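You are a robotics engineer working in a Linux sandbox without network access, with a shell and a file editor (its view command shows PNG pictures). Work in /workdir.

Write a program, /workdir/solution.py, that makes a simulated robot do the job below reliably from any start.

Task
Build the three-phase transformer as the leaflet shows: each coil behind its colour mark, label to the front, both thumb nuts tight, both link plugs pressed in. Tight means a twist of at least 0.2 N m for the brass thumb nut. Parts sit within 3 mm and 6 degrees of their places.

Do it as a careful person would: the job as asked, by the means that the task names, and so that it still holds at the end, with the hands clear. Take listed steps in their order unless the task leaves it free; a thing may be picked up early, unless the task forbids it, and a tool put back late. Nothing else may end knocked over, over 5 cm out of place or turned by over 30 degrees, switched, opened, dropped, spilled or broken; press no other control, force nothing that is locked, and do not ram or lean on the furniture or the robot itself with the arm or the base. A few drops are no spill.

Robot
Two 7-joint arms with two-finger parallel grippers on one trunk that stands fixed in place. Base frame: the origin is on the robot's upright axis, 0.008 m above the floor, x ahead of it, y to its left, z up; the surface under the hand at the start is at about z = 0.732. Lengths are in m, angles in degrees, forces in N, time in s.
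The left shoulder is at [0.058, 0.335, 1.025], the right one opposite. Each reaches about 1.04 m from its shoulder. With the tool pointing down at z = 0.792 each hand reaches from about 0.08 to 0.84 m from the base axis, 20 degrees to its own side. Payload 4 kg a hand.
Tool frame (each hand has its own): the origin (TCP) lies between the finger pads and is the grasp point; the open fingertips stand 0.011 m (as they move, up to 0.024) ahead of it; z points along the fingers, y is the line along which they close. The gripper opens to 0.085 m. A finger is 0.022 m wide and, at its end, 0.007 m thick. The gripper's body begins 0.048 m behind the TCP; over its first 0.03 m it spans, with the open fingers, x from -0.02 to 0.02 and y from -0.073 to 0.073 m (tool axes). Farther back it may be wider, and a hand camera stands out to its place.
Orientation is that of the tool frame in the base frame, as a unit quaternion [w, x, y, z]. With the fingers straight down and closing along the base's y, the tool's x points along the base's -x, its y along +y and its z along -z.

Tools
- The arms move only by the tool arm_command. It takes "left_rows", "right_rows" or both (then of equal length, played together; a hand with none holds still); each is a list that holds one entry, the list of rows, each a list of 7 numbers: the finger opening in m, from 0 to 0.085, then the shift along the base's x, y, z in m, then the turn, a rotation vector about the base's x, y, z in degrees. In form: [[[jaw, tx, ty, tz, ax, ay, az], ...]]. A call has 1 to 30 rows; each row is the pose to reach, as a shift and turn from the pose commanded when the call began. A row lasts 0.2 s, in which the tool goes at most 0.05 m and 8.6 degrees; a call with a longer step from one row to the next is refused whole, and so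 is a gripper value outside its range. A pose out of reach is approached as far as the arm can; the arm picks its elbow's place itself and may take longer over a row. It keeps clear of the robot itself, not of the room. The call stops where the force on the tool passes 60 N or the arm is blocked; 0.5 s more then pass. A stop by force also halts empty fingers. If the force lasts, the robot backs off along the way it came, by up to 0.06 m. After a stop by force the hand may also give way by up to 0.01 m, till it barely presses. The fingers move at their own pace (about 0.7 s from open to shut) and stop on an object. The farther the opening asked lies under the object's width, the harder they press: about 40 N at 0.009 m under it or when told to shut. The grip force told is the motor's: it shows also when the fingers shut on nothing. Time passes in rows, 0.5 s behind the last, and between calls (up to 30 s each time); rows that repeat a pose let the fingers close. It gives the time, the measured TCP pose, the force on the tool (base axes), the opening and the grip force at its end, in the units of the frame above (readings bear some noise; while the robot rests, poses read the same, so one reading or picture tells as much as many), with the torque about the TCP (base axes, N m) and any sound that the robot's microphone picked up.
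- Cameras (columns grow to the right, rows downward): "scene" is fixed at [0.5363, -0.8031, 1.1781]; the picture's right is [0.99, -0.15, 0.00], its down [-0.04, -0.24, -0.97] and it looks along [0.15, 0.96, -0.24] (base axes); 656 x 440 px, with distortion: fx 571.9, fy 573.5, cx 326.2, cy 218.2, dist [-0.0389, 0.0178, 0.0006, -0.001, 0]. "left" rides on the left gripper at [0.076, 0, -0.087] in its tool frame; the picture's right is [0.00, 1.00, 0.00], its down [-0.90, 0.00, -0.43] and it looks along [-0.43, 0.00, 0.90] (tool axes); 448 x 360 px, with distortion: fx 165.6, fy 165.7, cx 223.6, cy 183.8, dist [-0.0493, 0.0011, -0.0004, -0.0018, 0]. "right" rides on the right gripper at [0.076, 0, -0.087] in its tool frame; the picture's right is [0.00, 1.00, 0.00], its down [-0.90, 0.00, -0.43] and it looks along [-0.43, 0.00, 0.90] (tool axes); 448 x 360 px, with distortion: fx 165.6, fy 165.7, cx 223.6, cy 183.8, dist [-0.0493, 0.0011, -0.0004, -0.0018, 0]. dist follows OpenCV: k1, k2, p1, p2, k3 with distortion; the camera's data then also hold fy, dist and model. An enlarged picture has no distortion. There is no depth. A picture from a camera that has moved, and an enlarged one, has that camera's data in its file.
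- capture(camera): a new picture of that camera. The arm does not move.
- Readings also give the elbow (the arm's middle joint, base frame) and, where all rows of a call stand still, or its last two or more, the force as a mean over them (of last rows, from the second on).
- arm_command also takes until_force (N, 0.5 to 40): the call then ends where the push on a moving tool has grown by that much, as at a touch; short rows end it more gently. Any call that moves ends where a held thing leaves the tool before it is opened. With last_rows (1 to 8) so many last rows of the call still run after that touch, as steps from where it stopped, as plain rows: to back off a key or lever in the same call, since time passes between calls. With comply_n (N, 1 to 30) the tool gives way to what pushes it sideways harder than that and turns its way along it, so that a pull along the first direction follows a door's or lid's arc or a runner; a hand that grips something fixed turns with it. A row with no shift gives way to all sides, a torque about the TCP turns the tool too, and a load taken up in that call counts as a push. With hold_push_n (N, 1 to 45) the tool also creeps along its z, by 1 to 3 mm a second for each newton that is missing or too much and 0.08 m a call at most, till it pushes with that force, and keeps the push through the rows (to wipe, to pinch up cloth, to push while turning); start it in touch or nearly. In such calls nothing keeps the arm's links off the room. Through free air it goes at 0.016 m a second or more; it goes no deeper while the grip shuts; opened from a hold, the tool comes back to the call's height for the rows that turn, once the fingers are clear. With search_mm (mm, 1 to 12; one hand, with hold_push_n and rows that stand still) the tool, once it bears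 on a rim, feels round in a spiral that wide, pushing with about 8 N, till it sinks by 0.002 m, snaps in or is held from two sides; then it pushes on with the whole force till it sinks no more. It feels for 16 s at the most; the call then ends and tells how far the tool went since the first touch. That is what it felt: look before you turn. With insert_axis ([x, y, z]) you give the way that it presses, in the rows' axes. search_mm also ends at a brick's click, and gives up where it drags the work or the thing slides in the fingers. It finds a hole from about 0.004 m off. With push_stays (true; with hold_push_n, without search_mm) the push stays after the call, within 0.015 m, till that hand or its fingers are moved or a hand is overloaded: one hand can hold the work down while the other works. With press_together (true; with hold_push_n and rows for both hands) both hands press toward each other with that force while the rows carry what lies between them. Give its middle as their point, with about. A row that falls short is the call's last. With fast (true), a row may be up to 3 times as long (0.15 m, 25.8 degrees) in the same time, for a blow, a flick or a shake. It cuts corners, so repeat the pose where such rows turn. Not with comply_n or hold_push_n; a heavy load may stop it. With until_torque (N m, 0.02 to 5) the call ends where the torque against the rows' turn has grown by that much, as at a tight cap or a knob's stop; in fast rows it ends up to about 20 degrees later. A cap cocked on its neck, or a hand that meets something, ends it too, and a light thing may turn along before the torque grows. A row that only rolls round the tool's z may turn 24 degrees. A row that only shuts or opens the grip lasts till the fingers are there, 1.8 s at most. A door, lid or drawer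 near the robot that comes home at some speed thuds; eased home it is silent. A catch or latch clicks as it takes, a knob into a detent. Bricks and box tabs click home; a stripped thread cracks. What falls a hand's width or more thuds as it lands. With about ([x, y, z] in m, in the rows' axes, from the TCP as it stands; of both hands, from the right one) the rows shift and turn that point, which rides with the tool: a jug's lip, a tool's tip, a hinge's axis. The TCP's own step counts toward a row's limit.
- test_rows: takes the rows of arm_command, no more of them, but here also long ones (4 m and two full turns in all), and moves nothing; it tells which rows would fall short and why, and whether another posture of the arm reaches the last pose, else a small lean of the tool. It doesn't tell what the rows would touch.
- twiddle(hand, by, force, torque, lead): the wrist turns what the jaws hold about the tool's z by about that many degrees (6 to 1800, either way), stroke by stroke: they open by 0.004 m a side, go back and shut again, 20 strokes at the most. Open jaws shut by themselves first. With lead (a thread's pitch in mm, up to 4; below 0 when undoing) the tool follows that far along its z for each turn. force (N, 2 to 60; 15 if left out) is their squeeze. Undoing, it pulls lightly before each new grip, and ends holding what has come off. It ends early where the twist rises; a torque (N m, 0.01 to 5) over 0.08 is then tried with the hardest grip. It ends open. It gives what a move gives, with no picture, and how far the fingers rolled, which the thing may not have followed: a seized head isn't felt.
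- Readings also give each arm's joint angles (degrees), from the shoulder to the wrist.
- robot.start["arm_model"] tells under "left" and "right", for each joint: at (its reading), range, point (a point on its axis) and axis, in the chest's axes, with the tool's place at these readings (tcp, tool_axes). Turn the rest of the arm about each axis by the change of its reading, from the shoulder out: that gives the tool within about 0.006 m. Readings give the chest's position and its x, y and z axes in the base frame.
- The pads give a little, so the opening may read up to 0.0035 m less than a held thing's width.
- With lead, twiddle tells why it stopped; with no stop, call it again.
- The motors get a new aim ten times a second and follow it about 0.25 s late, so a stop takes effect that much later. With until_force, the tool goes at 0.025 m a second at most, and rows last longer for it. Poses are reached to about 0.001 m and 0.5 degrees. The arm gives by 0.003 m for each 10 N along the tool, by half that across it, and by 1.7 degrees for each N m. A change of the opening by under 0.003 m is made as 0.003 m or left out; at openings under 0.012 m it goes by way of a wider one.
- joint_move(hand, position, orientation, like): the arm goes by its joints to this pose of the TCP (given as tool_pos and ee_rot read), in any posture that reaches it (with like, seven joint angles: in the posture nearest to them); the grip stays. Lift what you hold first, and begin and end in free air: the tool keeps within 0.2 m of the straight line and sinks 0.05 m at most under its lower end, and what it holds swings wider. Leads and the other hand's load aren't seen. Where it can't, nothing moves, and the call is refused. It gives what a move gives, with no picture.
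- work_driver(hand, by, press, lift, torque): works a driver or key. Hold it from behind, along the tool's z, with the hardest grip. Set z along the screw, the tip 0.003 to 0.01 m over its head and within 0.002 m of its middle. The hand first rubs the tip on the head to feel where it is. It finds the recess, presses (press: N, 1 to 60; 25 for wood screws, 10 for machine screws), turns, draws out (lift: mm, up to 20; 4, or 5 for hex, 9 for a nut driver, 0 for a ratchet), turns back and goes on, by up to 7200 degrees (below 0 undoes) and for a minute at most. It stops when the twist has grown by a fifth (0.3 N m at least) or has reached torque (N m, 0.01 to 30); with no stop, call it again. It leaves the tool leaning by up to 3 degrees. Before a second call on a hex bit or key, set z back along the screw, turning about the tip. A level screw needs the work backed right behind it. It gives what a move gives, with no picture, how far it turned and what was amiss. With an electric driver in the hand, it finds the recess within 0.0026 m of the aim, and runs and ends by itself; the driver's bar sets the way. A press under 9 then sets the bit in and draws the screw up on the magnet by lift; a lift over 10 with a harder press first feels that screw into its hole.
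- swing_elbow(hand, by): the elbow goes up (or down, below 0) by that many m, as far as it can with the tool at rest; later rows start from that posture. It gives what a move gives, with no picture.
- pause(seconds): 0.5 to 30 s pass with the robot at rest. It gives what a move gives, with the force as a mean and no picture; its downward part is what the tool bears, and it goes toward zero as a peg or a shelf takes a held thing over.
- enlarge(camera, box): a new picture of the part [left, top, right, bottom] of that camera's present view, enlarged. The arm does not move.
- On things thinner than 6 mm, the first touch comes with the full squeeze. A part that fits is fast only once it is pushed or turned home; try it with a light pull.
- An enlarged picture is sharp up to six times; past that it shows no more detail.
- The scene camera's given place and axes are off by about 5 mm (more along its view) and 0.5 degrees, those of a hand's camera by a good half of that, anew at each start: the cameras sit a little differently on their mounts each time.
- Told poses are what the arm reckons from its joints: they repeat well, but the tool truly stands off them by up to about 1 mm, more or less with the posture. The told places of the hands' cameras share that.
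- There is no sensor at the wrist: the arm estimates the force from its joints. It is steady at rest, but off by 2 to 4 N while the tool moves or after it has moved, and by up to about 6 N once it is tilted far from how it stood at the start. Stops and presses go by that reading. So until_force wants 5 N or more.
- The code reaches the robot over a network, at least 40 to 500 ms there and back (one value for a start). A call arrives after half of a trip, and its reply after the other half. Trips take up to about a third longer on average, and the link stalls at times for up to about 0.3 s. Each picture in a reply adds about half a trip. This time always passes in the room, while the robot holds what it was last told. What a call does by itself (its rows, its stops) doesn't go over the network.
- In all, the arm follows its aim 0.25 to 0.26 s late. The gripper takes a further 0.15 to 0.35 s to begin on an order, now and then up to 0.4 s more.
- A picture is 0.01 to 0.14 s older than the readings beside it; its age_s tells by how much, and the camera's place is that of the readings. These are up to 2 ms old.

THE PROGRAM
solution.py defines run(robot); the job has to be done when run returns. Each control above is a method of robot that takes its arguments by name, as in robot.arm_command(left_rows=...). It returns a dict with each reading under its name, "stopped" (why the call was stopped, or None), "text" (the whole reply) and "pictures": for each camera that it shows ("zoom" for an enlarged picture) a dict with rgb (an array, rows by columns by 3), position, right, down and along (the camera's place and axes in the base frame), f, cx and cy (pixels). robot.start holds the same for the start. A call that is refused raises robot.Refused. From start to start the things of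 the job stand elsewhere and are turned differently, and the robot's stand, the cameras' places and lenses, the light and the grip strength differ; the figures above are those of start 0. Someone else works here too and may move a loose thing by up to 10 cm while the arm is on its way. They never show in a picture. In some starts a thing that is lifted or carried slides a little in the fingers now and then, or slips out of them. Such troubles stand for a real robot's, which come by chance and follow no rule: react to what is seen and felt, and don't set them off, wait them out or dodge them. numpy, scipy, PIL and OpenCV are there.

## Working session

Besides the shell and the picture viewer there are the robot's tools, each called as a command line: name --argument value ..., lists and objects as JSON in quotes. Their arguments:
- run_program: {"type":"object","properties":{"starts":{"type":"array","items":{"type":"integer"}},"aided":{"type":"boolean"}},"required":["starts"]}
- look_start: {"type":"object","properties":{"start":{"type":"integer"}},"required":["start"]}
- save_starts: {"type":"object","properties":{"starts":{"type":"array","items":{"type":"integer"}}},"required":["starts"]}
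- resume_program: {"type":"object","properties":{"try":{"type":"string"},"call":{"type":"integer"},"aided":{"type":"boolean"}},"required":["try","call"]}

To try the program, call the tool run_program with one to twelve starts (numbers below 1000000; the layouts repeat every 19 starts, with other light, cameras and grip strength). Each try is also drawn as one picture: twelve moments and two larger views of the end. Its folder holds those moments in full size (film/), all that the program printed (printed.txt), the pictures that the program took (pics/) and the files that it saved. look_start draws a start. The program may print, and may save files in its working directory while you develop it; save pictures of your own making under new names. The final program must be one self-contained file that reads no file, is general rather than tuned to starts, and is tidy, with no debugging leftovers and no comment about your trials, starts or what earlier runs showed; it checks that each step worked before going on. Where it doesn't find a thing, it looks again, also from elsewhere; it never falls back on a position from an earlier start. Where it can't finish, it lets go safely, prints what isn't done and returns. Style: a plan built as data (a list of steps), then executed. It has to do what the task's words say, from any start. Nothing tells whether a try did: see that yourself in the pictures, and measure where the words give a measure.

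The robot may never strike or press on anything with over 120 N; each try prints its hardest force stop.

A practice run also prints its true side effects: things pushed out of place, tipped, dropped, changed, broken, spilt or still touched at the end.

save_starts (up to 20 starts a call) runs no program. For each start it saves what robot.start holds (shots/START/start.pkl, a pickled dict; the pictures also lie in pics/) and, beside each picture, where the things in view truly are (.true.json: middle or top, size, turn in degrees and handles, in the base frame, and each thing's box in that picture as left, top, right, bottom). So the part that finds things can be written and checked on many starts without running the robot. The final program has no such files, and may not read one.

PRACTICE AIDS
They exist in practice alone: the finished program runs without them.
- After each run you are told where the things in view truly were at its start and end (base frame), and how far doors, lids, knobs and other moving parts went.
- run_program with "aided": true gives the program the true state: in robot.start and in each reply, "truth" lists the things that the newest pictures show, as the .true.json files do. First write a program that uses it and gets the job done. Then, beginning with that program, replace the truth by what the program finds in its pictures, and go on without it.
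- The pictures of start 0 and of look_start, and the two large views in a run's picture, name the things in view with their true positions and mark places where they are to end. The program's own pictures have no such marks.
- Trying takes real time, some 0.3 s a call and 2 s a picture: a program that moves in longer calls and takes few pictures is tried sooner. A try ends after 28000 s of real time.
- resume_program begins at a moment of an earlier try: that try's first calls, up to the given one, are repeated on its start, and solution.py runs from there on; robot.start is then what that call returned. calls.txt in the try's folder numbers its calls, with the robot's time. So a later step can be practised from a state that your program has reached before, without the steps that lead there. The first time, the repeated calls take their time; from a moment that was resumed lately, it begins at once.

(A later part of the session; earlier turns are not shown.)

```bash
cd /workdir && cat src/50_* src/60_*
```

```text
class Hand(Arm):
    """An arm together with the camera that rides on it."""

    def __init__(self, robot, side):
        super().__init__(robot, side)
        self.lens = robot.start["pictures"][side]
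        self.mount, self.sightings = inv(self.pose) @ camera_pose(self.lens), 1
        self.correction, self.tint, self.calibrated = np.eye(4), MAT_TINT, False

    def snap(self, window):
        reply = self.robot.enlarge(camera=self.side, box=[int(edge) for edge in window])
        picture = reply["pictures"]["zoom"]
        self.sightings += 1
        drift = step_between(self.mount, inv(self.pose) @ camera_pose(picture))
        self.mount = nudged(self.mount, drift / self.sightings)
        return View(self, picture, self.opening)

    def look(self, points, margin):
        """An enlarged picture of these points and the margin around them."""
        local = apply(inv(self.pose @ self.mount @ self.correction), np.atleast_2d(points))
        scale = self.lens["f"] / np.maximum(local[:, 2:], 0.02)
        size, centre = np.array(self.lens["rgb"].shape[1::-1]), (self.lens["cx"], self.lens["cy"])
        low = np.clip(((local[:, :2] - margin) * scale).min(0) + centre, 0, size)
        high = np.clip(((local[:, :2] + margin) * scale).max(0) + centre, 0, size)
        half = size / 2 * np.clip(((high - low) / size).max(), 1 / 6, 0.9)
        middle = np.clip((low + high) / 2, half, size - half)
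        return self.snap(np.r_[middle - half, middle + half])

    def above(self, point, height, aside=0.0, roll=0.0):
        """The tool pose that puts the camera this high over a point."""
        eye = self.mount[:3, 3]
        frame = tool_pose(point + height * UP, self.bearing(point) + roll) @ shift(-eye[0], aside, -eye[2])
        return self.within_reach(frame, point)

    def holds(self, width):
        return abs(self.opening - width + 1.5 * MM) < 3.5 * MM and self.read("grip_force") > 8
# ---------------------------------------------------------------------------
# The bench as an obstacle, and the choice of grasps
# ---------------------------------------------------------------------------

SMALL, TALL = 0.055, 0.27
STANDOFF, SHOVE = 0.06, 0.04


@dataclasses.dataclass(eq=False)
class Part:
    kind: Kind
    frame: np.ndarray
    fitted: bool = False

    @property
    def solids(self):
        return placed(self.frame, self.kind.shape.solids)

    @property
    def middle(self):
        return apply(self.frame, self.kind.shape.middle)


class Relief:
    """Heights over the bench as an image, to tell how deep points dip into things."""

    def __init__(self, origin, cell, heights):
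        self.to_image, self.cell, self.heights, self.grown = inv(origin), cell, heights, {}

    def support(self, points, radius):
        """The height at these points of what is broad enough for a disc of this radius."""
        broad = cv2.morphologyEx(self.heights, cv2.MORPH_OPEN, round_kernel(radius / self.cell))
        return sample(broad, apply(self.to_image, points)[..., :2] / self.cell)

    def dip(self, frames, points, spread):
        """For each pose of the points: how far the lowest is under the relief, widened by the spread."""
        if spread not in self.grown:
            self.grown[spread] = cv2.dilate(self.heights, round_kernel(spread / self.cell))
        if not len(frames):
            return np.zeros(0)
        frames = np.float32(self.to_image @ frames)
        local = np.float32(points) @ frames[:, :3, :3].transpose(0, 2, 1) + frames[:, None, :3, 3]
        heights = cv2.remap(self.grown[spread], local[..., :2] / np.float32(self.cell), None, cv2.INTER_NEAREST)
        return (heights - local[..., 2]).max(1)


class Bench:
    """The base, the parts recognised so far, and how high everything else may be."""

    def __init__(self, base, views):
        self.base, self.level, self.parts = base, base[2, 3], []
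        flat = pose(base[:3, 3]) @ turn("z", heading(base[:3, 0]))
        self.chart = Chart(flat, (-0.64, 0.5), (-0.4, 0.44))
        self.origin = pose(self.chart.points[0, 0], flat[:3, :3])
        self.clutter = np.full(self.chart.points.shape[:2], SMALL, np.float32)
        self.note(views, 1)
        self.first_clutter = self.clutter.copy()
        self.lookalikes = []    # what was taken for a part and turned out to be none

    def solids_of_parts(self, but=None):
        return [solid for part in self.parts if part is not but for solid in part.solids]

    def solids(self, but=None):
        return placed(self.base, BASE.solids + STUDS) + self.solids_of_parts(but)

    def parts_of(self, kind):
        return [part for part in self.parts if part.kind is kind]

    def bare(self, view):
        """Where a view shows the mat, a yellow line on it or a known thing."""
        mat, yellow = (view.looks_like(colour) > -0.4 for colour in ("mat", "yellow"))
        kernel = round_kernel(10.5 * MM * view.focus / (view.camera[2, 3] - self.level))
        thin = cv2.morphologyEx(np.uint8(~mat), cv2.MORPH_OPEN, kernel) == 0
        bare = (mat | yellow & thin) & view.unblocked | view.cover(self.solids(), 3 * MM)
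        return cv2.morphologyEx(np.uint8(bare), cv2.MORPH_CLOSE, np.ones((3, 3)))

    def note(self, views, least):
        """Where enough views show the bench, lowers the clutter to the level that is seen against the mat."""
        masks = [self.bare(view) for view in views]
        shown = sum(sample(np.float32(view.unblocked), view.project(self.chart.points)) > 0.99 for view in views)
        chosen = shown >= least
        self.clutter[chosen] = SMALL
        for height in np.arange(0, SMALL, 5 * MM):
            points = self.chart.points[chosen] + height * UP
            free = np.zeros_like(chosen)
            for view, mask in zip(views, masks):
                pixels = view.project(points)
                columns, rows = np.clip(np.round(pixels), 0, view.size - 1).astype(int).T
                free[chosen] |= view.shows(pixels) & (mask[rows, columns] > 0)
            self.clutter[free] = height
            chosen &= ~free

    def reliefs(self, but=None):
        """Two reliefs: of the known things, and of the clutter, where wide things count as tall."""
        known = np.zeros(2 * np.array(self.clutter.shape), np.float32)
        hulls = [apply(inv(self.origin), corners([solid])) for solid in self.solids(but)]
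        for hull in sorted(hulls, key=lambda hull: hull[:, 2].max()):
            cv2.fillConvexPoly(known, cv2.convexHull(np.round(hull[:, :2] / MM).astype(np.int32)), hull[:, 2].max())
        inside = cv2.distanceTransform(np.uint8(self.clutter > SMALL - MM), cv2.DIST_L2, 3) * Chart.CELL
        clutter = np.minimum(cv2.medianBlur(self.clutter, 3) + 2 * inside, TALL)
        return Relief(self.origin, MM, known), Relief(self.origin, Chart.CELL, clutter)

    def disown(self, part):
        self.parts.remove(part)
        self.lookalikes.append(part)

    def chart_round(self, point, reach):
        """A chart that lies on the mat and on the known things round a point, but not far below it."""
        chart = Chart(shift(*point[:2], self.level), (-reach, reach), (-reach, reach))
        chart.points[..., 2] = np.maximum(self.level + self.reliefs()[0].support(chart.points, 0.01), point[2] - 0.03)
        return chart

    def likely_places(self, views, kind, chart, known, searched):
        """Where far views hint at a part of this kind on a chart; first come lone, new things near the base."""
        crowded = cv2.blur(np.float32(self.clutter > 0), (70, 70))
        unlikely = Relief(self.origin, Chart.CELL, crowded + cv2.blur(np.float32(self.first_clutter > 0), (5, 5)) / 2)

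        def doubt(candidate):
            merit, spot = candidate
            visits = sum(norm((spot[:3, 3] - point)[:2]) < 0.025 for point in searched)
            return unlikely.support(spot[None, :3, 3], 0)[0] + apart(spot, self.base)[0] + visits - merit

        spots = sorted(candidates(views, chart, kind, known, 30), key=doubt)
        return [apply(spot, kind.shape.middle * UP) for _, spot in spots]

    def discern(self, views, chart, kind):
        """A part of this kind that the views show on the chart and that isn't known yet, or None."""
        known, twins, spots = self.solids(), self.parts_of(kind), []
        twins += [other for other in self.lookalikes if other.kind is kind]
        views = [view.without([solid for twin in twins for solid in twin.solids]) for view in views]
        for _, spot in candidates(views, chart, kind, known, 2) + candidates(views, chart, kind, [], 2 * kind.count):
            if all(apart(spot, other)[0] > 4 * MM for other in spots):
                spots.append(spot)
        fits = [recognise(views, kind, spot, self.level, known) for spot in spots]
        fits = [(Part(kind, frame), match) for frame, match in fits if match > kind.least_match]
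        fits = [fit for fit in fits if all(norm(fit[0].middle - twin.middle) > 0.01 for twin in twins)]
        return best_fit(fits)[0] if fits else None

    def free_spot(self, part, hand):
        """The roomiest place on the mat that the hand reaches with ease."""
        known, clutter = self.reliefs(part)
        empty = (known.heights[::2, ::2] == 0) & (clutter.heights == 0)
        room = cv2.distanceTransform(np.uint8(empty), cv2.DIST_L2, 3) * Chart.CELL
        points = self.chart.points[..., :2]
        stretch = np.maximum(abs(norm(points - hand.shoulder[:2], axis=-1) - 0.42) - 0.04, 0)
        merit = np.minimum(room, 0.13) - 0.3 * stretch - 0.05 * norm(points - self.base[:2, 3], axis=-1)
        return pose(self.chart.points[np.unravel_index(merit.argmax(), merit.shape)], self.origin[:3, :3])


@functools.lru_cache
def hand_skin(width, gap=FINGER_GAP):
    """Points on a hand that opens round this width, each set with the least and the ample room for it."""
    shut, wide = gripper(width), gripper(min(width + 2 * gap, OPEN))
    return [(skin(shut[:2] + wide[:PAD_BOXES], 5 * MM), 1 * MM, 4 * MM),
            (skin(wide[PAD_BOXES:], 16 * MM), 6 * MM, 15 * MM)]


def has_room(hand, tool, width, known):
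    """Whether the hand can be at this pose and open there."""
    return hand.reaches(tool, 0) and all(known.dip(tool[None], points, 0) < 0 for points, _, _ in hand_skin(width))


def squared(hold, intended):
    """A grasp as it is once the pads have turned and pushed the part's faces to themselves."""
    across = intended[:3, 1]
    return nudged(hold, np.r_[across * (across @ (intended - hold)[:3, 3]), swing(hold[:3, 1], across)])


def efforts(hand, kind, frame, rise, reliefs):
    """How awkward each grasp is with the part at this pose and that much above it; inf where it can't be."""
    holds, widths, flaws = kind.grasps
    known, clutter = reliefs
    tools = frame @ holds
    lean = np.degrees(np.arccos(np.clip(-tools[:, 2, 2], -1, 1)))
    outward = tools[:, :2, 0] @ turn("z", hand.bearing(frame[:3, 3]))[:2, 0]
    costs = flaws / 2 + lean / 40 + (lean / 45) ** 2 + 0.1 * (1 - outward) ** 2
    costs[(lean > 61) | ~hand.reaches(tools) | ~hand.reaches(shift(z=rise) @ tools)] = np.inf
    for width in np.unique(widths):
        for points, least, ample in hand_skin(width):
            chosen = np.flatnonzero(np.isfinite(costs) & (widths == width))
            blocked = known.dip(tools[chosen], points, least) > -1.5 * least
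            costs[chosen[blocked]], chosen = np.inf, chosen[~blocked]
            costs[chosen] += known.dip(tools[chosen], points, ample) > 0
            costs[chosen] += clutter.dip(tools[chosen], points, ample) > 0
            costs[chosen] += np.maximum(clutter.dip(tools[chosen], points, least), 0) / (1.5 * MM)
    return costs


def misgivings(tools, mishaps):
    """A surcharge for tool poses that are like those of failed picks, or close along the same line."""
    total = 0
    for tool in mishaps:
        total += 1.5 * (norm((tools - tool)[:, :3] * (1, 1, 1, 20), axis=(1, 2)) < 0.5)
        total += 2 * ((norm(tools[:, :3, 3] - tool[:3, 3], axis=1) < 0.04) & (abs(tools[:, :3, 1] @ tool[:3, 1]) > 0.9))
    return total


class Station:
    """A place for a part, given as poses with surcharges: each grasp's least effort there, for each hand."""

    def __init__(self, hands, kind, choices, rise, reliefs):
        self.frames = [frame for frame, _ in choices]
        table = np.array([[efforts(hand, kind, frame, rise, reliefs) + extra for hand in hands]
                          for frame, extra in choices])
        self.choice, self.costs = table.argmin(0), table.min(0)
        self.costs[1:] += 4


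@dataclasses.dataclass
class Leg:
    """One pick and put: the hand and its grasp, and the part's pose at both ends."""

    hand: Hand
    hold: np.ndarray
    width: float
    start: np.ndarray
    end: np.ndarray
    last: bool


def plan_leg(hands, bench, part, step, mishaps):
    """The first leg of the easiest way to the step's seat, with the part set down between legs, or None."""
    kind, reliefs, regrasp = part.kind, bench.reliefs(part), 2.0
    holds, widths, _ = kind.grasps
    hinge = pose(part.middle) @ turn("z", heading(part.middle))
    lies = [(part.frame @ way, misgivings(part.frame @ way @ holds, mishaps)) for way in kind.alike]
    tipped = [(hinge @ turn("y", -angle) @ inv(hinge) @ frame, 0.6 * angle + extra)
              for angle in (0, 4, 8, 12, 16) for frame, extra in lies]
    start = Station(hands, kind, tipped, STANDOFF, reliefs)
    blind = [2 * np.maximum((way @ holds)[:, 1, 0] + 0.5, 0) for way in kind.alike]
    seats = [(bench.base @ step.seat @ way, extra) for way, extra in zip(kind.alike, blind)]
    goal = Station(hands, kind, seats, step.entry, reliefs)

    def between(first, second):
        return (first.costs + second.costs).min()

    target = goal
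    if between(start, goal) > start.costs.min() + goal.costs.min() + regrasp:
        spot = shift(z=2.5 * MM) @ bench.free_spot(part, hands[0])
        stops = [Station(hands, kind, [(resting(kind.shape, spot, turn("z", yaw) @ way), index / 4)], STANDOFF, reliefs)
                 for index, way in enumerate(kind.rests) for yaw in range(0, 360, 30)]
        links = np.array([[between(first, second) for second in stops] for first in stops]) + regrasp
        remaining = np.array([between(stop, goal) for stop in stops]) + regrasp
        for _ in range(3):
            remaining = np.minimum(remaining, (links + remaining).min(1))
        totals = remaining + [between(start, stop) for stop in stops]
        if totals.min() < between(start, goal):
            target = stops[totals.argmin()]
    if not np.isfinite(between(start, target)):
        return None
    best = np.unravel_index((start.costs + target.costs).argmin(), start.costs.shape)
    return Leg(hands[best[0]], holds[best[1]], widths[best[1]],
               start.frames[start.choice[best]], target.frames[target.choice[best]], target is goal)


def plan_pass(hands, bench, part, roll, mishaps):
    """A leg that rolls a long part by this angle: it is taken off its middle, with room for the other hand."""
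    shape, (holds, widths, _) = part.kind.shape, part.kind.grasps
    costs = np.array([efforts(hand, part.kind, part.frame, STANDOFF, bench.reliefs(part)) + 4 * index
                      for index, hand in enumerate(hands)]) + misgivings(part.frame @ holds, mishaps)
    tips, palms = ((holds @ shift(z=ahead))[:, 0, 3] / MM for ahead in (0.02, -0.05))
    costs[:, np.minimum(abs(tips), np.sign(tips) * palms) < HANDS_APART / 2 - 1] = np.inf
    if not np.isfinite(costs.min()):
        return None
    giver, grasp = np.unravel_index(costs.argmin(), costs.shape)
    lay = min((way @ side for way in (UPRIGHT, HALF_TURN) for side in (UPRIGHT, UPSIDE_DOWN)),
              key=lambda lay: apart(bench.base @ lay, part.frame)[1])
    end = resting(shape, bench.free_spot(part, hands[1 - giver]), turn("x", roll) @ lay)
    return Leg(hands[giver], holds[grasp], widths[grasp], part.frame, end, False)


def plan_shove(hand, bench, part, mishaps):
    """The tool's first and last pose for pushing a part with shut fingers to where there is more room."""
    known, clutter = bench.reliefs(part)
    body, shoves = skin(part.solids, 4 * MM), []
    top, fingers = body[:, 2].max(), hand_skin(0, 0)[0][0]
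    heights = np.linspace(body[:, 2].min() + 3 * MM, top - 4 * MM, 4)
    for yaw, roll, lean, height in itertools.product(range(0, 360, 15), (0, 90), (0, -0.4, 0.4), heights):
        way = turn("z", yaw)[:3, 0]
        slides = np.array([pose(length * way) for length in np.linspace(0, SHOVE, 10)])
        first = tool_pose((*part.middle[:2], height), yaw + roll, lean * bench.base[:3, 0]) @ shift(z=-fingertip(0))
        low = [point @ way for point in apply(first, fingers) if point[2] < top]
        first = pose(((body @ way).min() - max(low) - 3 * MM) * way) @ first
        tools = np.array([hand.within_reach(slide @ first) for slide in slides])
        scrapes = known.dip(slides, body, 0)
        if (not hand.reaches(tools).all() or scrapes.max() > max(scrapes[0], 0) + 2 * MM
                or any(known.dip(tools, points, least).max() > -least for points, least, _ in hand_skin(0, 0))):
            continue
        cost = sum(relief.dip(slides[-1:], body, spread)[0] for relief in (known, clutter) for spread in (0.012, 0.024))
        cost += 5 * sum(max(clutter.dip(tools, points, least).max(), 0) for points, least, _ in hand_skin(0, 0))
        cost += height + 0.01 * abs(lean) + 0.02 * sum(apart(tools[0], tool)[0] < 0.01 for tool in mishaps)
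        shoves.append((cost, tools[0], tools[-1]))
    if not shoves:
        raise Setback(f"there is no way to take the {part.kind.name}")
    return min(shoves, key=lambda shove: shove[0])[1:]
```

```bash
cd /workdir && cat src/70_*
```

```text
# ---------------------------------------------------------------------------
# Looking round, fetching parts and lining them up
# ---------------------------------------------------------------------------

NOMINAL_LEVEL = 0.74
SURVEY = [(0.5, 0.6), (0.5, 0.3), (0.5, 0.0), (0.74, 0.0), (0.76, 0.3), (0.74, 0.6)]
SURVEY_WINDOW = (94, 0, 354, 208)
MEETING_PLACE = (0.46, 0.0, 0.99)
CALIBRATION = [(180, 0), (90, 0), (0, 0), (-60, 0), (-45, 25), (90, -25)]


class Worker:
    """The robot at the bench. One hand works at a time; the other waits at its side."""

    def __init__(self, robot):
        self.hands = [Hand(robot, "left"), Hand(robot, "right")]
        self.hand, self.bench = self.hands[1], None
        self.offsets = itertools.cycle((0.0, 0.06, -0.06, 0.12, -0.12))
        self.overview, self.vacated = [], []    # the last survey, and what has been taken away since
        self.searched = []                      # where the part now sought wasn't
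        self.held, self.hold, self.leg = None, None, None
        self.mishaps = []                       # tool poses of picks that came to nothing

    # Moving about

    def dip(self, frames, reliefs):
        """How deep the hand and its load would dip into anything at these poses; below 0 if they are clear."""
        load = placed(inv(self.hold), self.held.kind.shape.solids) if self.held else []
        points = skin(gripper(max(self.hand.opening, self.hand.jaw)) + load, 15 * MM)
        return max(relief.dip(np.array(frames), points, 15 * MM).max() for relief in reliefs)

    def way_to(self, goal):
        """The stops of the lowest way that is clear."""
        if self.bench is None:
            return [goal]
        hand, reliefs, ways = self.hand, self.bench.reliefs(self.held), []
        for level in min(hand.aim[2, 3], goal[2, 3]) + np.arange(0, 0.25, 0.01):
            first, second = (hand.within_reach(shift(z=level - end[2, 3]) @ end) if level > end[2, 3] else end
                             for end in (hand.aim, goal))
            dip = self.dip(hand.route([first, second], 0.015)[len(hand.route([first], 0.015)) - 1:], reliefs)
            ways.append((dip, [first, first, second, second, goal]))
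            if dip < (-25 if self.held else -12) * MM:
                break
        return min(ways, key=lambda way: way[0])[1]

    def travel(self, goal):
        way = self.way_to(goal)
        if self.hand.needs_other_posture(way):
            self.hand.untwist()
            way = self.way_to(goal)
        self.hand.move(*way, pace=0.025 if self.held else 0.04)

    def park(self):
        hand = self.hand
        place = np.array([0.36, hand.outward * 0.5, 1.05])
        roll = lean_and_yaw(hand.pose)[1] - hand.bearing(hand.pose[:3, 3])
        self.travel(tool_pose(place, hand.bearing(place) + roll))

    def change_to(self, hand):
        if hand is not self.hand:
            self.park()
            self.hand = hand

    # Looking round

    def survey(self):
        """Pictures the whole bench, each time from other places."""
        self.change_to(self.hands[0])
        views, aside = [], next(self.offsets)
        for x, y in SURVEY:
            self.travel(self.hand.above(np.array([x, y, NOMINAL_LEVEL]), 0.4, aside))
            views.append(self.hand.snap(SURVEY_WINDOW))
        self.hand.tint = mat_tint([view.rgb for view in views])
        self.overview, self.vacated = views, []
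        if self.bench:
            self.bench.parts = [part for part in self.bench.parts if part.fitted]
            self.bench.note(views, 1)

    def calibrate(self, base, blockers):
        """Looks at the base from all round to learn the camera's mount; returns the base's pose."""
        hand, centre, views = self.hand, apply(base, (0, 0, 0.05)), []
        for yaw, pitch in CALIBRATION:
            frame = pose(centre, base[:3, :3]) @ turn("z", yaw) @ turn("y", pitch) @ POINTING_DOWN
            self.travel(hand.within_reach(frame @ shift(-0.02, 0, -0.17), centre))
            views.append(hand.look(centre, 0.115))
        hand.tint, hand.calibrated = mat_tint([view.rgb for view in views]), True
        return fit_mount(views, hand, base, blockers)

    def find_base(self):
        self.survey()
        base = recognise_base(self.overview, Chart(shift(z=NOMINAL_LEVEL), (0.2, 1.05), (-0.4, 0.9)))
        if base is None:
            raise Setback("the transformer base isn't in sight")
        self.bench = Bench(self.calibrate(base, []), self.overview)

    def find_holder(self):
        """Notes the plugs' holder as an obstacle; unrecognised, it counts as clutter."""
        holder = self.find(PLUG_HOLDER)
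        if holder:
            holder.fitted = True

    def look_down(self, point, margin, aside, roll=0.0):
        """Two views of a place, from this far to either side of it."""
        self.change_to(self.hands[0])
        reliefs, views = self.bench.reliefs(), []
        for side in SIDES:
            for height in np.arange(0.25, 0.45, 0.02):
                frame = self.hand.above(point, height, -side * aside, roll)
                if self.dip([frame], reliefs) < -0.02:
                    break
            self.travel(frame)
            views.append(self.hand.look(point, margin))
        return views

    def examine(self, kind, point):
        """Looks closely at a place and notes the parts of this kind there; returns the most upright, or None."""
        bench, reach, found = self.bench, max(kind.shape.radius + 0.03, 0.07), []
        views, chart = self.look_down(point, reach + 0.005, 0.055), bench.chart_round(point, reach)
        while len(bench.parts_of(kind)) < kind.count and (part := bench.discern(views, chart, kind)):
            bench.parts.append(part)
            found.append(part)
        part = max(found, key=lambda part: part.frame[2, 2], default=None)
        if part and (tilt(part.frame) > 10 or not all(view.frames(part.solids) for view in views)):
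            self.inspect(part, views)
        bench.note(views, len(views))
        return next((each for each in [part] + found if each in bench.parts), None)

    def inspect(self, part, views):
        """Adds slanting views across a part's corners to tell for sure how it lies, or that it is none."""
        level_axis = min(part.frame[:3, :3].T, key=lambda axis: abs(axis[2]))
        roll = (heading(level_axis) - self.hand.bearing(part.middle)) % 90 - 45
        views = views + self.look_down(part.middle, part.kind.shape.radius + 0.02, 0.14, roll)
        guesses = [part.frame @ move for move in [UPRIGHT] + part.kind.similar]
        frame, match = settle(views, part.kind, guesses, self.bench.level, self.bench.solids(part))
        if match > part.kind.least_match - 0.12:
            part.frame = frame
        else:
            self.bench.disown(part)

    def places_to_look(self, kind, last):
        """Where the part was last seen, is kept or the overview hints at one, then where a new survey does."""
        bench = self.bench
        loose = [part for part in bench.parts_of(kind) if not part.fitted]
        if loose:
            last = last if last in loose else loose[0]
            bench.parts.remove(last)
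            yield last.middle
        if kind is LINK_PLUG:
            yield from [holder.middle for holder in bench.parts_of(PLUG_HOLDER)]
        if not loose:
            yield from bench.likely_places(self.overview, kind, bench.chart, bench.solids() + self.vacated,
                                           self.searched)[:3]
        self.survey()
        on_base, on_top = (bench.chart_round(apply(bench.base, height * UP), 0.13) for height in (0, 0.11))
        for chart, count in ((bench.chart, 2), (on_base, 2), (on_top, 1), (bench.chart, 3)):
            known = bench.solids() if chart is bench.chart else []
            yield from bench.likely_places(self.overview, kind, chart, known, self.searched)[:count]

    def find(self, kind, last=None):
        """A loose part of this kind, or None."""
        for point in self.places_to_look(kind, last):
            if part := self.examine(kind, point):
                self.searched = []
                return part
            self.searched.append(point)
        self.bench.lookalikes = []
        return None

    def sight(self, part, slack):
        """Sees where a part near the fingers really is; returns whether it is there."""
        view = self.hand.look(corners(part.solids), 0.015)
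        frame, match = follow([view], part.kind.shape, part.frame, slack, self.bench.solids(part))
        if match < part.kind.least_match - 0.25:
            return False
        part.frame = frame
        return True

    # Handling parts

    def hand_for(self, point):
        """The first hand that can point straight down at this place."""
        return next((hand for hand in self.hands if hand.reaches(tool_pose(point, 0))), self.hand)

    def take_over(self, hand):
        """Makes this hand ready for close work."""
        self.change_to(hand)
        if not hand.calibrated:
            self.calibrate(self.bench.base, self.bench.solids_of_parts())
        if hand.twisted:
            hand.untwist()

    def pick(self, part, leg):
        hand, kind = leg.hand, part.kind
        part.frame = planned = min((part.frame @ way for way in kind.alike), key=lambda way: apart(way, leg.start)[1])
        self.take_over(hand)
        hand.jaw, self.leg = leg.width + 2 * FINGER_GAP, leg
        self.vacated += part.solids
        self.travel(shift(z=STANDOFF) @ leg.start @ leg.hold)
        seen = self.sight(part, leeway((2, 2, 0.4), (0.3, 0.3, 2)))
        distance, angle = apart(planned, part.frame)
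        if not seen or distance > 6 * MM or angle > 8:
            self.leg = None
            raise Setback(f"the {kind.name} has moved")
        grasp = part.frame @ inv(planned) @ leg.start @ leg.hold
        hand.move(shift(z=STANDOFF) @ grasp)
        if hand.feel(grasp, 8):
            raise Setback(f"the fingers met something on their way to the {kind.name}")
        hand.grip(leg.width - 0.012)
        if not hand.holds(leg.width):
            if hand.opening < leg.width:
                self.bench.disown(part)
            raise Setback(f"the fingers missed the {kind.name}")
        self.held, self.hold = part, squared(inv(part.frame) @ grasp, leg.hold)
        hand.move(shift(z=STANDOFF) @ hand.aim, pace=0.008)

    def shove(self, part):
        """Pushes a part that can't be gripped to where there is more room."""
        self.take_over(hand := self.hand_for(part.middle))
        first, last = plan_shove(hand, self.bench, part, self.mishaps)
        self.mishaps.append(first)
        hand.jaw = 0.0
        self.travel(hand.within_reach(shift(z=STANDOFF) @ first))
        if hand.feel(first, 8):
            raise Setback(f"the fingers met something beside the {part.kind.name}")
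        hand.feel(last, 10)
        part.frame = pose(hand.pose[:3, 3] - first[:3, 3]) @ part.frame
        hand.move(nudged(hand.aim, step_between(last, first) / 8), pace=0.005)
        hand.rise(STANDOFF)

    def sight_load(self):
        """Sees how the held part sits in the fingers now; returns the views, or None if it isn't recognised."""
        hand, part = self.hand, self.held
        if not hand.holds(self.leg.width):
            raise Setback(f"the {part.kind.name} has slipped out of the fingers")
        part.frame = hand.pose @ inv(self.hold)
        overhang = max(part.kind.shape.corners[:, 0].max() - 0.026, 0)
        near_end = part.middle + overhang * part.frame[:3, 0] * np.sign(self.hold[0, 0])
        views = [hand.look(near_end, 0.035), hand.look(near_end, 0.075)]
        guess, slack = views[0].tool @ inv(self.hold), leeway((2, 0.5, 1.5), (0.5, 3, 0.5), hand.pose)
        frame, match = follow(views, part.kind.shape, guess, slack, self.bench.solids(part))
        if match < part.kind.least_match or apart(guess, frame)[0] > 5 * MM:
            again = follow(views, part.kind.shape, frame, 3 * slack, self.bench.solids(part))
            frame, match = again if again[1] > match + 0.05 else (frame, match)
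        if match < part.kind.least_match - 0.4:
            return None
        part.frame, self.hold = frame, inv(frame) @ views[0].tool
        return views

    def line_up(self, seat, rise):
        """Holds the part this high over its seat, as seen together with the base; returns the tool's seated pose."""
        hand, part, bench = self.hand, self.held, self.bench
        self.travel(hand.within_reach(shift(z=rise + 0.03) @ bench.base @ seat @ self.hold))
        of_base = []
        for _ in range(5):
            views = self.sight_load()
            if not views:
                raise Setback(f"the {part.kind.name} isn't in the fingers as it was")
            for view in views + [hand.look(apply(bench.base, BASE.edges[:, :3]), 0.005)]:
                view.load = part.solids
                of_base.append(view)
            base, match = fit_edges(of_base, BASE, bench.base, leeway(1, 0.1), bench.solids_of_parts(part))
            seated = base @ seat @ self.hold
            if match < 0.25:
                raise Setback("the base isn't seen where it was")
            if not has_room(hand, seated, self.leg.width, bench.reliefs(part)[0]):
                raise Setback(f"the {part.kind.name} has slid too far in the fingers")
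            distance, angle = apart(shift(z=rise) @ seated, hand.pose)
            hand.move(shift(z=rise) @ seated, pace=0.005, until_force=15)
            if distance < 1.5 * MM and angle < 1.5:
                return seated
        raise Setback(f"the {part.kind.name} doesn't line up")

    def release(self):
        """Opens the fingers a little and draws the hand up."""
        hand = self.hand
        if self.held:
            self.held.frame = hand.pose @ inv(self.hold)
        self.held = self.leg = None
        hand.grip(max(hand.jaw, hand.opening + 2 * FINGER_GAP))
        hand.rise(STANDOFF)

    def set_down(self, frame):
        hand = self.hand
        self.travel(hand.within_reach(shift(z=STANDOFF) @ frame @ self.hold))
        self.sight_load()
        hand.move(hand.within_reach(shift(z=0.04) @ frame @ self.hold), pace=0.015)
        hand.feel(hand.within_reach(shift(z=-0.02) @ frame @ self.hold), 6)
        self.release()

    def hand_over(self, end):
        """Passes the held part to the other hand, which can set it down at this pose."""
        giver, part, width, back = self.hand, self.held, self.leg.width, shift(z=-0.08)
        taker = next(hand for hand in self.hands if hand is not giver)
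        tips = apply(end, part.kind.shape.middle - (np.copysign(HANDS_APART / 2 * MM, self.hold[0, 3]), 0, 0))
        tips = inv(end) @ tool_pose((*tips[:2], self.bench.level + 3 * MM), heading(end[:3, 0]))

        def strain(meeting, hold):
            """Least where both hands point down and inward with their cameras on the far side."""
            tools = {giver: meeting @ self.hold, taker: meeting @ hold}
            return sum(tool[:3, 2] @ (0, hand.outward, 1) - tool[0, 0] / 10 for hand, tool in tools.items())

        meeting, hold = min(((pose(MEETING_PLACE) @ turn("x", roll) @ way, tips @ shift(z=-fingertip(width)) @ side)
                             for roll in range(0, 360, 45) for way in part.kind.alike for side in part.kind.alike),
                            key=lambda choice: strain(*choice))
        self.travel(meeting @ self.hold)
        self.sight_load()
        self.hand, self.held, taker.jaw = taker, None, width + 3 * FINGER_GAP
        with contextlib.suppress(Setback):
            taker.move(part.frame @ hold @ back)
            if not taker.feel(part.frame @ hold, 10):
                taker.grip(width - 0.012)
        keeper, self.hand = (taker, giver) if taker.holds(width) else (giver, taker)
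        self.hand.grip(width + 3 * FINGER_GAP)
        with contextlib.suppress(Setback):
            self.hand.move(self.hand.aim @ back, pace=0.015)
            self.park()
        self.hand, self.held, self.hold = keeper, part, inv(part.frame) @ keeper.pose
        if keeper is giver:
            raise Setback(f"the other hand missed the {part.kind.name}")
        self.leg = Leg(taker, hold, width, end, end, False)

    def recover(self):
        """Frees the hand after a setback; a part that it still holds goes back onto the mat."""
        hand, part, leg, bench = self.hand, self.held, self.leg, self.bench
        if part and not hand.holds(leg.width):
            self.release()
            part.frame = shift(z=bench.level + 0.02 - part.middle[2]) @ part.frame
            return
        if leg:
            self.mishaps.append(leg.start @ leg.hold)
        if not part:
            self.release()
            return
        hand.rise(STANDOFF, pace=0.008)
        lay = inv(bench.origin) @ levelled(part.kind.shape, leg.start, bench.level)
        self.set_down(resting(part.kind.shape, bench.free_spot(part, hand), pose(axes=lay[:3, :3])))

    def withdraw(self):
        self.recover()
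        self.park()
```

```bash
cd /workdir && cat src/80_*; cat dev.py; cat drop.py; cat ev.sh sb.sh lg.sh rg.sh pp.sh
```

```text
# ---------------------------------------------------------------------------
# The steps of the leaflet
# ---------------------------------------------------------------------------

ATTEMPTS = 12
NUT_TORQUES = (0.4, 0.4, 0.4, 0.35, 0.3)    # N m, try by try: a weak grip slides before the full twist
NUT_PLAY = 1.3                              # mm left under each nut until both are down


@dataclasses.dataclass
class Look:
    """A step that only finds something."""

    text: str
    do: object


@dataclasses.dataclass(eq=False)
class Fit:
    """A step that brings one part to its seat."""

    text: str
    kind: Kind
    place: tuple        # of the part's underside in the base's frame, in mm
    mouth: float        # height of that underside where the part first meets its guides, in mm
    part: Part = None

    @property
    def seat(self):
        return pose(np.array(self.place) * MM)

    @property
    def entry(self):
        return (self.mouth + 4 - self.place[2]) * MM

    def sits(self, bench, depth=0.0):
        """Whether the part, as last seen, is in its seat or up to this much deeper."""
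        offset = inv(bench.base @ self.seat) @ self.part.frame
        angle = min(apart(offset, way)[1] for way in self.kind.alike)
        return (norm(offset[:2, 3]) < 3.5 * MM and -3 * MM - depth < offset[2, 3] < 3 * MM
                and (tilt(offset) if self.kind is THUMB_NUT else angle) < 6)

    def roll_needed(self, hand):
        """How far a long part has to be rolled over before it can be fitted."""
        if self.kind is IRON_YOKE:
            return 0 if shows_sheets(hand.look(self.part.middle, 0.02), self.part.frame) else 90
        return 180 if self.kind is CLAMP_BAR and tilt(self.part.frame) > 120 else 0

    def lower(self, hand, seated):
        """Feels down toward the tool's seated pose; returns whether it got there."""
        return hand.sink(seated, 8) < 3 * MM

    def insert(self, worker, seat):
        """Puts the held part in its seat and lets go; returns whether it is seen to sit there."""
        for _ in range(3):
            if self.lower(worker.hand, worker.line_up(seat, self.entry)):
                worker.release()
                return worker.sight(self.part, leeway(1.5, 1.5)) and self.sits(worker.bench)
        raise Setback(f"the {self.kind.name} doesn't go down to its seat")

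    def do(self, worker):
        for _ in range(6):
            self.part = worker.find(self.kind, self.part)
            if self.part is None:
                raise Setback(f"no loose {self.kind.name} is in sight")
            if self.sits(worker.bench):
                break
            if roll := self.roll_needed(worker.hand):
                leg = plan_pass(worker.hands, worker.bench, self.part, roll, worker.mishaps)
            else:
                leg = plan_leg(worker.hands, worker.bench, self.part, self, worker.mishaps)
            if leg is None:
                worker.shove(self.part)
                continue
            worker.pick(self.part, leg)
            if roll:
                worker.hand_over(leg.end)
            if not leg.last:
                worker.set_down(leg.end)
            elif self.insert(worker, inv(worker.bench.base) @ leg.end):
                break
        else:
            raise Setback(f"the {self.kind.name} doesn't come to sit in its place")
        self.part.fitted = True


class PressIn(Fit):
    """A step that brings a plug to its sockets and presses it home."""

    def lower(self, hand, seated):
        """Presses only once the pins have entered; the plug snaps as it goes home."""
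        hand.heard, entered = "", (PIN_LENGTH - 4) * MM
        if hand.sink(seated, 7) > entered:
            hand.grope()
            if hand.sink(seated, 7) > entered:
                return False
        for force in (18, 28, 40):
            if "snap" not in hand.heard:
                hand.sink(seated, force)
        return "snap" in hand.heard


@dataclasses.dataclass(eq=False)
class Screw:
    """A step that turns a nut which is on its stud."""

    text: str
    fit: Fit

    def centre(self, worker):
        """Puts the open fingers round the nut, on its axis; returns how far it is above the bar."""
        hand, nut = worker.hand, self.fit.part
        nut.frame = pose(nut.frame[:3, 3])
        seen = worker.sight(nut, leeway((1, 1, 2), (1, 1, 3)))
        nut.fitted = seen and self.fit.sits(worker.bench, (THREAD_TOP - BAR_TOP) * MM)
        if not nut.fitted:
            raise Setback("the thumb nut isn't upright on its stud")
        tips = nut.frame[:3, 3] + (4 * MM + fingertip(0.026)) * UP
        hand.move(tool_pose(tips, lean_and_yaw(hand.pose)[1]), pace=0.008)
        return (inv(worker.bench.base) @ nut.frame)[2, 3] - BAR_TOP * MM

    def spin(self, worker, turns, **options):
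        """Turns the nut on; returns why that ended early, or None."""
        nut = self.fit.part
        stopped = worker.hand.twiddle(turns, **options)
        nut.frame = shift(z=-worker.hand.reading["fingers rolled"] / 360 * PITCH * MM) @ nut.frame
        return stopped

    def do(self, worker):
        if not self.fit.part.fitted:
            self.fit.do(worker)
        above = self.fit.part.middle + 0.04 * UP
        worker.take_over(hand := worker.hand_for(above))
        hand.jaw = 0.026 + 2 * FINGER_GAP
        worker.travel(tool_pose(above, hand.bearing(above)))
        self.centre(worker)
        self.turn(worker, self.centre(worker))
        worker.release()


class RunDown(Screw):
    """Runs a nut down to just above the bar; any farther, and it would lever up the bar's other end."""

    def turn(self, worker, gap):
        for _ in range(int(gap / MM / PITCH / 2) + 4):
            turns = (gap / MM - NUT_PLAY) / PITCH
            if abs(turns) < 0.6:
                return
            self.spin(worker, float(np.clip(turns, -2, 2)))
            gap = self.centre(worker)
        raise Setback("the thumb nut doesn't run down")


class Tighten(Screw):
    """Turns a nut until it bears on the bar and takes the twist."""

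    def turn(self, worker, gap):
        for torque in NUT_TORQUES[:1] * int(gap / MM / PITCH / 2) + NUT_TORQUES:
            tight = "torque asked" in str(self.spin(worker, 2, torque=torque))
            if self.centre(worker) < 2.7 * MM and tight:
                return
        raise Setback("the thumb nut doesn't come tight on the bar")


def make_plan():
    """The leaflet's steps, in its order."""
    names = {-1: "left", 1: "right"}
    nuts = {side: Fit(f"put the {names[side]} thumb nut on its stud", THUMB_NUT,
                      (side * STUD_X, CORE_Y, THREAD_TOP), STUD_TOP) for side in SIDES}
    return [
        Look("find the transformer base", Worker.find_base),
        *[Fit(f"put the {colour} coil on its limb", COILS[colour], (x, CORE_Y, RAIL_TOP), LIMB_TOP)
          for colour, x in LIMB_X.items()],
        Fit("lay the yoke on the limbs", IRON_YOKE, (0, CORE_Y, LIMB_TOP), LIMB_TOP),
        Fit("put the clamp bar over the yoke", CLAMP_BAR, (0, CORE_Y, BAR_TOP - BAR_HEIGHT), STUD_TOP - LIP),
        nuts[-1],
        RunDown("run the left thumb nut down", nuts[-1]),
        nuts[1],
        RunDown("run the right thumb nut down", nuts[1]),
        *[Tighten(f"tighten the {names[side]} thumb nut", nuts[side]) for side in SIDES[::-1]],
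        *[Tighten(f"make sure that the {names[side]} thumb nut is still tight", nuts[side]) for side in SIDES[::-1]],
        Look("find the plugs' holder", Worker.find_holder),
        *[PressIn(f"press the {names[side]} link plug in", LINK_PLUG,
                  (side * SOCKET_X, SOCKET_Y, SOCKET_TOP - PIN_LENGTH), SOCKET_TOP) for side in SIDES],
    ]


def carry_out(worker, step, troubles):
    """Tries a step until it has worked; returns whether it did."""
    for attempt in range(ATTEMPTS):
        try:
            if attempt:
                worker.recover()
            step.do(worker)
            return True
        except troubles as trouble:
            print(f"Could not {step.text}: {trouble}")
    return False


def run(robot):
    worker, plan, troubles = Worker(robot), make_plan(), (Setback, robot.Refused)
    while plan and carry_out(worker, plan[0], troubles):
        plan.pop(0)
    carry_out(worker, Look("take the hands clear", Worker.withdraw), troubles)
    print("Not done: " + "; ".join(step.text for step in plan) if plan else "The transformer is built.")
# ---- development harness (not part of the final program) ----
import pickle as _pk, traceback as _tb, time as _time
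np.set_printoptions(precision=1, suppress=True, linewidth=220)
_MODEL={"left": {"at": [4.45, 16.89, 36.57, 84.08, -10.02, 82.26, -147.75], "range": [[-175.0, 175.0], [-126.0, 126.0], [-175.0, 175.0], [2.0, 145.0], [-175.0, 175.0], [-117.0, 117.0], [-175.0, 175.0]], "point": [[0.06, 0.33, -0.1284], [0.0604, 0.3354, 0.0], [0.1218, 0.337, 0.2013], [0.186, 0.3269, 0.4015], [0.3639, 0.4318, 0.3726], [0.4527, 0.4877, 0.3585], [0.453, 0.4877, 0.191]], "axis": [[0.0, 0.0, -1.0], [0.0775, 0.997, 0.0], [0.2896, -0.0225, 0.9569], [-0.5061, 0.845, 0.1731], [0.8379, 0.5292, -0.1335], [-0.5339, 0.8455, 0.0006], [0.0008, 0.0012, -1.0]], "slides": [False, False, False, False, False, False, False], "tcp": [0.4531, 0.4879, 0.049], "tool_axes": [[-1.0, -0.0003, -0.0008], [-0.0003, 1.0, 0.0012], [0.0008, 0.0012, -1.0]]}, "right": {"at": [9.55, 29.19, 47.87, 83.72, -21.74, 76.73, -140.36], "range": [[-175.0, 175.0], [-126.0, 126.0], [-175.0, 175.0], [2.0, 145.0], [-175.0, 175.0], [-117.0, 117.0], [-175.0, 175.0]], "point": [[0.06, -0.33, -0.1284], [0.0609, -0.3353, 0.0], [0.1631, -0.3246, 0.1837], [0.2677, -0.3026, 0.365], [0.4271, -0.4273, 0.3148], [0.5066, -0.493, 0.2905], [0.5065, -0.493, 0.123]], "axis": [[0.0, 0.0, 1.0], [-0.166, 0.9861, 0.0], [-0.4809, -0.081, -0.873], [0.5272, 0.7689, -0.3617], [-0.749, 0.6215, 0.2297], [0.6384, 0.7697, -0.0013], [0.001, 0.0009, 1.0]], "slides": [False, False, False, False, False, False, False], "tcp": [0.5064, -0.4931, -0.019], "tool_axes": [[-1.0, 0.0005, 0.001], [0.0005, 1.0, -0.0009], [-0.001, -0.0009, -1.0]]}}
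_LOG=[]; _S=dict(n=0,pic=0,truth={},t=0)
def _log(*a): _LOG.append(f"[{_S['n']} p{_S['pic']} t{_S['t']:.0f}] "+' '.join(str(x) for x in a)); open('log.txt','a').write(_LOG[-1]+'\n')
def _md(s): return np.r_[s[:3]*1e3,np.degrees(s[3:])]
class _Robot:
    def __init__(s,r):
        s.r=r; s.start=r.start; s.Refused=r.Refused
        if r.start['time']>0:
            w=r.start['left_grip_width']; st=dict(r.arm_command(left_rows=[[[min(w+.01,.085),0,0,.02*k,0,0,0] for k in [0,0,0,*range(9),8]]]))
            st['pictures']={c:r.capture(camera=c)['pictures'][c] for c in('left','right')}
            st['arm_model']=_MODEL; s.start=st
    def __getattr__(s,name):
        def call(**k):
            try: r=getattr(s.r,name)(**k)
            except s.Refused as e: _log('REFUSED',name,e); raise
            _S['n']+=1; _S['pic']+=len(r.get('pictures') or ()); _S['t']=r.get('time',_S['t'])
            for nm in {t['name'] for t in r.get('truth') or []}:
                if r.get('pictures'): _S['truth'][nm]=[t for t in r['truth'] if t['name']==nm]
            side=k.get('hand') or ('left' if 'left_rows' in k else 'right')
            extra={a:b for a,b in r.items() if a not in s.start and a not in('truth',) and 'allow' not in a and 'stop' not in a and not a.startswith(('left_','right_')) and name!='enlarge' and a!='every row is in reach'}
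            opts={a:b for a,b in k.items() if 'rows' not in a}
            if name not in('enlarge','capture') and (opts and opts!={'until_force':8} or r.get('stopped') or extra):
                _log(' ',name,opts,'| stop:',str(r.get('stopped')).split('; the commanded')[0].replace('the force on the tool changed by as much as was asked','TOUCH').replace('stopped in ',''),'|',extra or '',np.array(r.get(side+'_tool_pos',0))*1e3,'F',r.get(side+'_contact_force'),'M',r.get(side+'_moment'),'w',r.get(side+'_grip_width'),r.get(side+'_grip_force'))
            if side+'_joint angles' in r and name!='enlarge': open('joints.txt','a').write(f"{_S['n']} {name} {side} {r[side+'_joint angles']} {r[side+'_tool_pos']}\n")
            if name=='twiddle' and r.get('stopped'): _log('   TEXT',[l for l in r['text'].split('\n') if not l.startswith(('left','right','chest','time'))])
            return r
        return call
def _vs(kind,frame):
    m=apply(frame,kind.shape.middle); ts=[t for nm,l in _S['truth'].items() if nm.endswith(kind.name) for t in l]
    if not ts: return f'at {m*1e3} yaw {heading(frame[:3,0]):.0f} tilt {tilt(frame):.0f}'
    t=min(ts,key=lambda t:norm(m-t['centre'])); return f"at {m*1e3} err {(m-t['centre'])*1e3} dyaw {wrap(heading(frame[:3,0])-t['yaw']):.0f} tilt {tilt(frame):.0f}/{t['tilt']}"
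_KIND={id(k.shape):k for k in [*COILS.values(),IRON_YOKE,CLAMP_BAR,THUMB_NUT,LINK_PLUG,PLUG_HOLDER]}
def _dump(tag,views,**k):
    _pk.dump(dict(views=[dict(rgb=v.rgb,focus=v.focus,centre=v.centre,size=v.size,told=v.told,opening=v.opening) for v in views],eye=dict(mount=views[0].eye.mount,correction=views[0].eye.correction,tint=views[0].eye.tint),truth=_S['truth'],**k),open(f"{tag}_{_S['n']:04d}_{len(_LOG)}.pkl",'wb'))
def _wrap(owner,name,after):
    f=owner[name] if isinstance(owner,dict) else getattr(owner,name)
    def g(*a,**k):
        t0=_time.process_time(); r=f(*a,**k); _S['dt']=_time.process_time()-t0; after(r,*a,**k); return r
    owner.__setitem__(name,g) if isinstance(owner,dict) else setattr(owner,name,g)
def _a(r,views,kind,spot,level,blockers,*a): _log('recognise',kind.name,f'{r[1]:.2f} col {colour_fit(views,kind.shape,r[0]):.2f}',_vs(kind,r[0])); _dump('rec',views,kind=kind.name,spot=spot,level=level,blockers=blockers,result=r)
_wrap(globals(),'recognise',_a)
def _a(r,views,shape,guess,slack,blockers):
    if any(f.name=='recognise' for f in _tb.extract_stack()): return
    k=_KIND[id(shape)]; T=inv(views[0].tool); _log('follow',k.name,f'{r[1]:.2f} col {colour_fit(views,shape,r[0]):.2f}','step(tool)',_md(step_between(T@guess@shift(*shape.middle),T@r[0]@shift(*shape.middle))),_vs(k,r[0])); _dump('fol',views,kind=k.name,guess=guess,slack=slack,blockers=blockers,result=r)
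_wrap(globals(),'follow',_a)
def _a(r,views,shape,guess,slack,blockers,*a,**k):
    if shape is BASE and not k: _log('   base',f'{r[1]:.2f}',np.round(_md(step_between(guess,r[0])),2).tolist())
_wrap(globals(),'fit_edges',_a)
_wrap(globals(),'fit_mount',lambda r,views,eye,base,b:_log('mount',eye.side,np.round(_md(step_between(np.eye(4),eye.correction)),2).tolist(),'base',r[:3,3]*1e3,round(heading(r[:3,0]),1),round(tilt(r),2)))
def _a(r,hands,bench,part,step,m):
    if r is None: _log('leg NONE'); return
    d=lambda T:f"lean {180-tilt(T):.0f} roll {wrap(lean_and_yaw(T)[1]-r.hand.bearing(T[:3,3])):.0f}"
    _log('leg',r.hand.side,'last' if r.last else f'via {r.end[:3,3]*1e3} tilt {tilt(r.end):.0f}','tips',apply(r.hold,(0,0,fingertip(r.width)))*1e3,'w',r.width,'| pick',d(r.start@r.hold),f'tipped {apart(r.start,part.frame)[1]:.0f}','| put',d(r.end@r.hold),f"{_S['dt']:.1f}s")
    k,c=bench.reliefs(); cv2.imwrite(f"relief_{_S['n']:04d}.png",np.uint8(np.clip(np.dstack([k.heights[::2,::2]*0+(k.heights[::2,::2]>0)*255,k.heights[::2,::2]*1800,np.sqrt(c.heights/.27)*255]),0,255))[::-1])
_wrap(globals(),'plan_leg',_a)
_wrap(globals(),'plan_shove',lambda r,h,b,p,m:_log('shove',r[0][:3,3]*1e3,r[1][:3,3]*1e3,'part',p.middle*1e3,f"{_S['dt']:.1f}s"))
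_wrap(Arm,'sink',lambda r,s,g,f:_log(f'sink {f} gap {r*1e3:.1f}',s.force))
_wrap(Screw,'centre',lambda r,*a:_log(f'nut gap {r*1e3:.1f}'))
_wrap(Fit,'sits',lambda r,s,b,*a:norm((inv(b.base@s.seat)@s.part.frame)[:3,3])<.02 and _log('sits',r,_md(step_between(np.eye(4),inv(b.base@s.seat)@s.part.frame))))
_wrap(Worker,'survey',lambda r,s:_log('survey'))
_wrap(Arm,'grip',lambda r,s,o:_log('grip',round(o*1e3,1),'->',round(s.opening*1e3,1),s.read('grip_force'),'F',s.force))
_wrap(Arm,'untwist',lambda r,s:_log('UNTWIST',s.side,s.read('joint angles')))
_wrap(Bench,'disown',lambda r,s,p:_log('DISOWN',p.kind.name,_vs(p.kind,p.frame)))
_wrap(globals(),'plan_pass',lambda r,h,b,p,roll,m:_log('PASS',roll,r and (r.hand.side,r.hold[:3,3]*1e3,r.end[:3,3]*1e3)))
_wrap(globals(),'settle',lambda r,views,kind,*a:len(views)>2 and _log('inspect',kind.name,f'{r[1]:.2f}',_vs(kind,r[0])))
_wrap(Worker,'examine',lambda r,s,k,p:r is None and _log('nothing at',p*1e3))
_pc=np.percentile
def _a(r,view,yoke):
    along, across = np.meshgrid(np.arange(-48, 48, 0.5), np.arange(-8, 8, 0.25))
    top = sample(np.float32(view.rgb).mean(2), view.project(apply(yoke, np.dstack([along, across, np.full_like(along, 24)]) * MM))).reshape(64, 8, -1).mean(2) + 1
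    _log('sheets',r,np.abs(np.hanning(64) * np.exp(1j * np.pi * across[:, 0]) / 16 @ (top / top.mean(0) - 1))*1e3)
_wrap(globals(),'shows_sheets',_a)
_co=carry_out
def carry_out(worker,step,*a):
    _log('=====',step.text); return _co(worker,step,*a)
_print=print
def print(*a): _log('PRINT',*a)
ONLY=None
_mp=make_plan
def make_plan():
    P=_mp()
    if not ONLY: return P
    def fake(s):
        def do(w):
            if isinstance(s,Fit) and s.kind is not THUMB_NUT and FAKE: w.bench.parts.append(Part(s.kind,w.bench.base@s.seat,True))
        return Look('skip',do)
    return [s if any(o in s.text for o in ONLY+('transformer base',)) else fake(s) for s in P]
_run=run
def run(robot):
    t0=_time.time()
    try: _run(_Robot(robot))
    except Exception: _log(_tb.format_exc())
    _print(_LOG[-1][-300:],'| setbacks',sum('Could not' in l for l in _LOG),'real',round(_time.time()-t0))
# ---- practice only: let go of each part once while it is carried ----
_tr=Worker.travel; _dropped=set()
def _travel(w,goal):
    if w.held and _S.get('step') not in _dropped and any(d in _S['step'] for d in DROP):
        _dropped.add(_S['step']); h=w.hand; mv=h.move
        rng=_S.setdefault('rng',np.random.default_rng(int(abs(w.bench.base.sum())*1e6)))
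        def move(*stops,pace=0.04,**k):
            fr=h.route(stops,pace); n=max(int(len(fr)*rng.uniform(.1,1)),2); h.play(fr[:n-1]); h.jaw=h.opening+.012; h.play((fr+fr[-1:]*3)[n-1:n+2]); raise Setback(f'TEST DROP at {h.pose[:3,3]*1e3}')
        h.move=move
        try: _tr(w,goal)
        finally: del h.move
    _tr(w,goal)
Worker.travel=_travel
_co2=carry_out; ATTEMPTS=6
def carry_out(worker,step,*a):
    _S['step']=step.text
    if isinstance(step,Screw): return True
    if not _co2(worker,step,*a):
        _S.setdefault('failed',[]).append(step.text)
        try: worker.recover()
        except Setback: pass
    if 'clear' in step.text: _print('FAILED',_S.get('failed'))
    return True
#!/bin/bash
for d in runs/$1; do echo "-- $d"; ./lg.sh ${d#runs/} 330 | grep -E "Could not|PASS|UNTWIST|test_rows|DISOWN|REFUSED|Traceback|shove${2:+|$2}" | sed -E 's/\(1 is at the shoulder\)//g; s/\{\} \| stop: None \|//; s/PRINT Could not (put|lay|press|run|find) the//; s/ (on its (limb|stud)|on the limbs|over the yoke):/:/; s/array//g; s/row [0-9, ]+\(row/(row/; s/; the commanded.*//; s/ t[0-9]+\]/]/; s/a move ended early/MEE/; s/stopped in //' | awk '{k=$0; gsub(/[-0-9. ]/,"",k)} k!=p{print} {p=k}' | cut -c1-${3:-150} | head -${4:-40}; done
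#!/bin/bash
for d in runs/$1; do echo "-- $d"; grep -E "Could not|Traceback" $d/log.txt | sed -E 's/PRINT Could not (put|lay|press|run|find) the //; s/ (on its (limb|stud)|on the limbs|over the yoke| in):/:/; s/; the commanded.*//; s/ t[0-9]+\]/]/; s/thumb //g; s/link //g; s/\(left hand\)//; s/stopped in //; s/a move ended early/MEE/; s/ +/ /g' | awk '{k=$0; sub(/^[^]]*\]/,"",k); gsub(/[0-9]/,"",k); if(k==p){n++}else{if(n)print "    x" n+1; n=0; print}; p=k} END{if(n)print "    x" n+1}' | cut -c1-${2:-130}; done
#!/bin/bash
# short log: drops poor recognitions and base fits
grep -vE "recognise [a-z ]+ (-|0\.[0-7])|    base |grip .* 0\.[0-9] F" runs/$1/log.txt | sed -E 's/ +/ /g; s/\[ /[/g; s/arm_command//; s/until_force/uf/; s/ \(left hand\)//; s/step\(tool\)/st/; s/ M \[.*//; s/recognise/rec/; s/follow/fol/; s/link plug/plug/; s/thumb nut/nut/; s/at \[[^]]*\] err/err/' | uniq | cut -c1-${2:-170}
f () 
{ 
    ./lg.sh $1 300 | grep -vE "sits|uf': 15" | awk -v a=$2 -v b=$3 '{n=substr($1,2)+0} n>=a&&n<=b' | sed -E "s/\| stop: None \|//; s/0000+[0-9]//; s/\(1 is at the shoulder\)//" | grep -v "PRINT.*ended early" | cut -c1-${4:-170}
}
f "$@"
#!/bin/bash
# pp.sh RUN cols scale n1 n2 ... (n = picture count from the log)
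r=$1; c=$2; s=$3; shift 3; fs=""
for n in "$@"; do fs="$fs $(ls -v runs/$r/pics/*zoom.png | sed -n ${n}p)"; done
python3 mont.py tmp/a.png $c $s $fs
```

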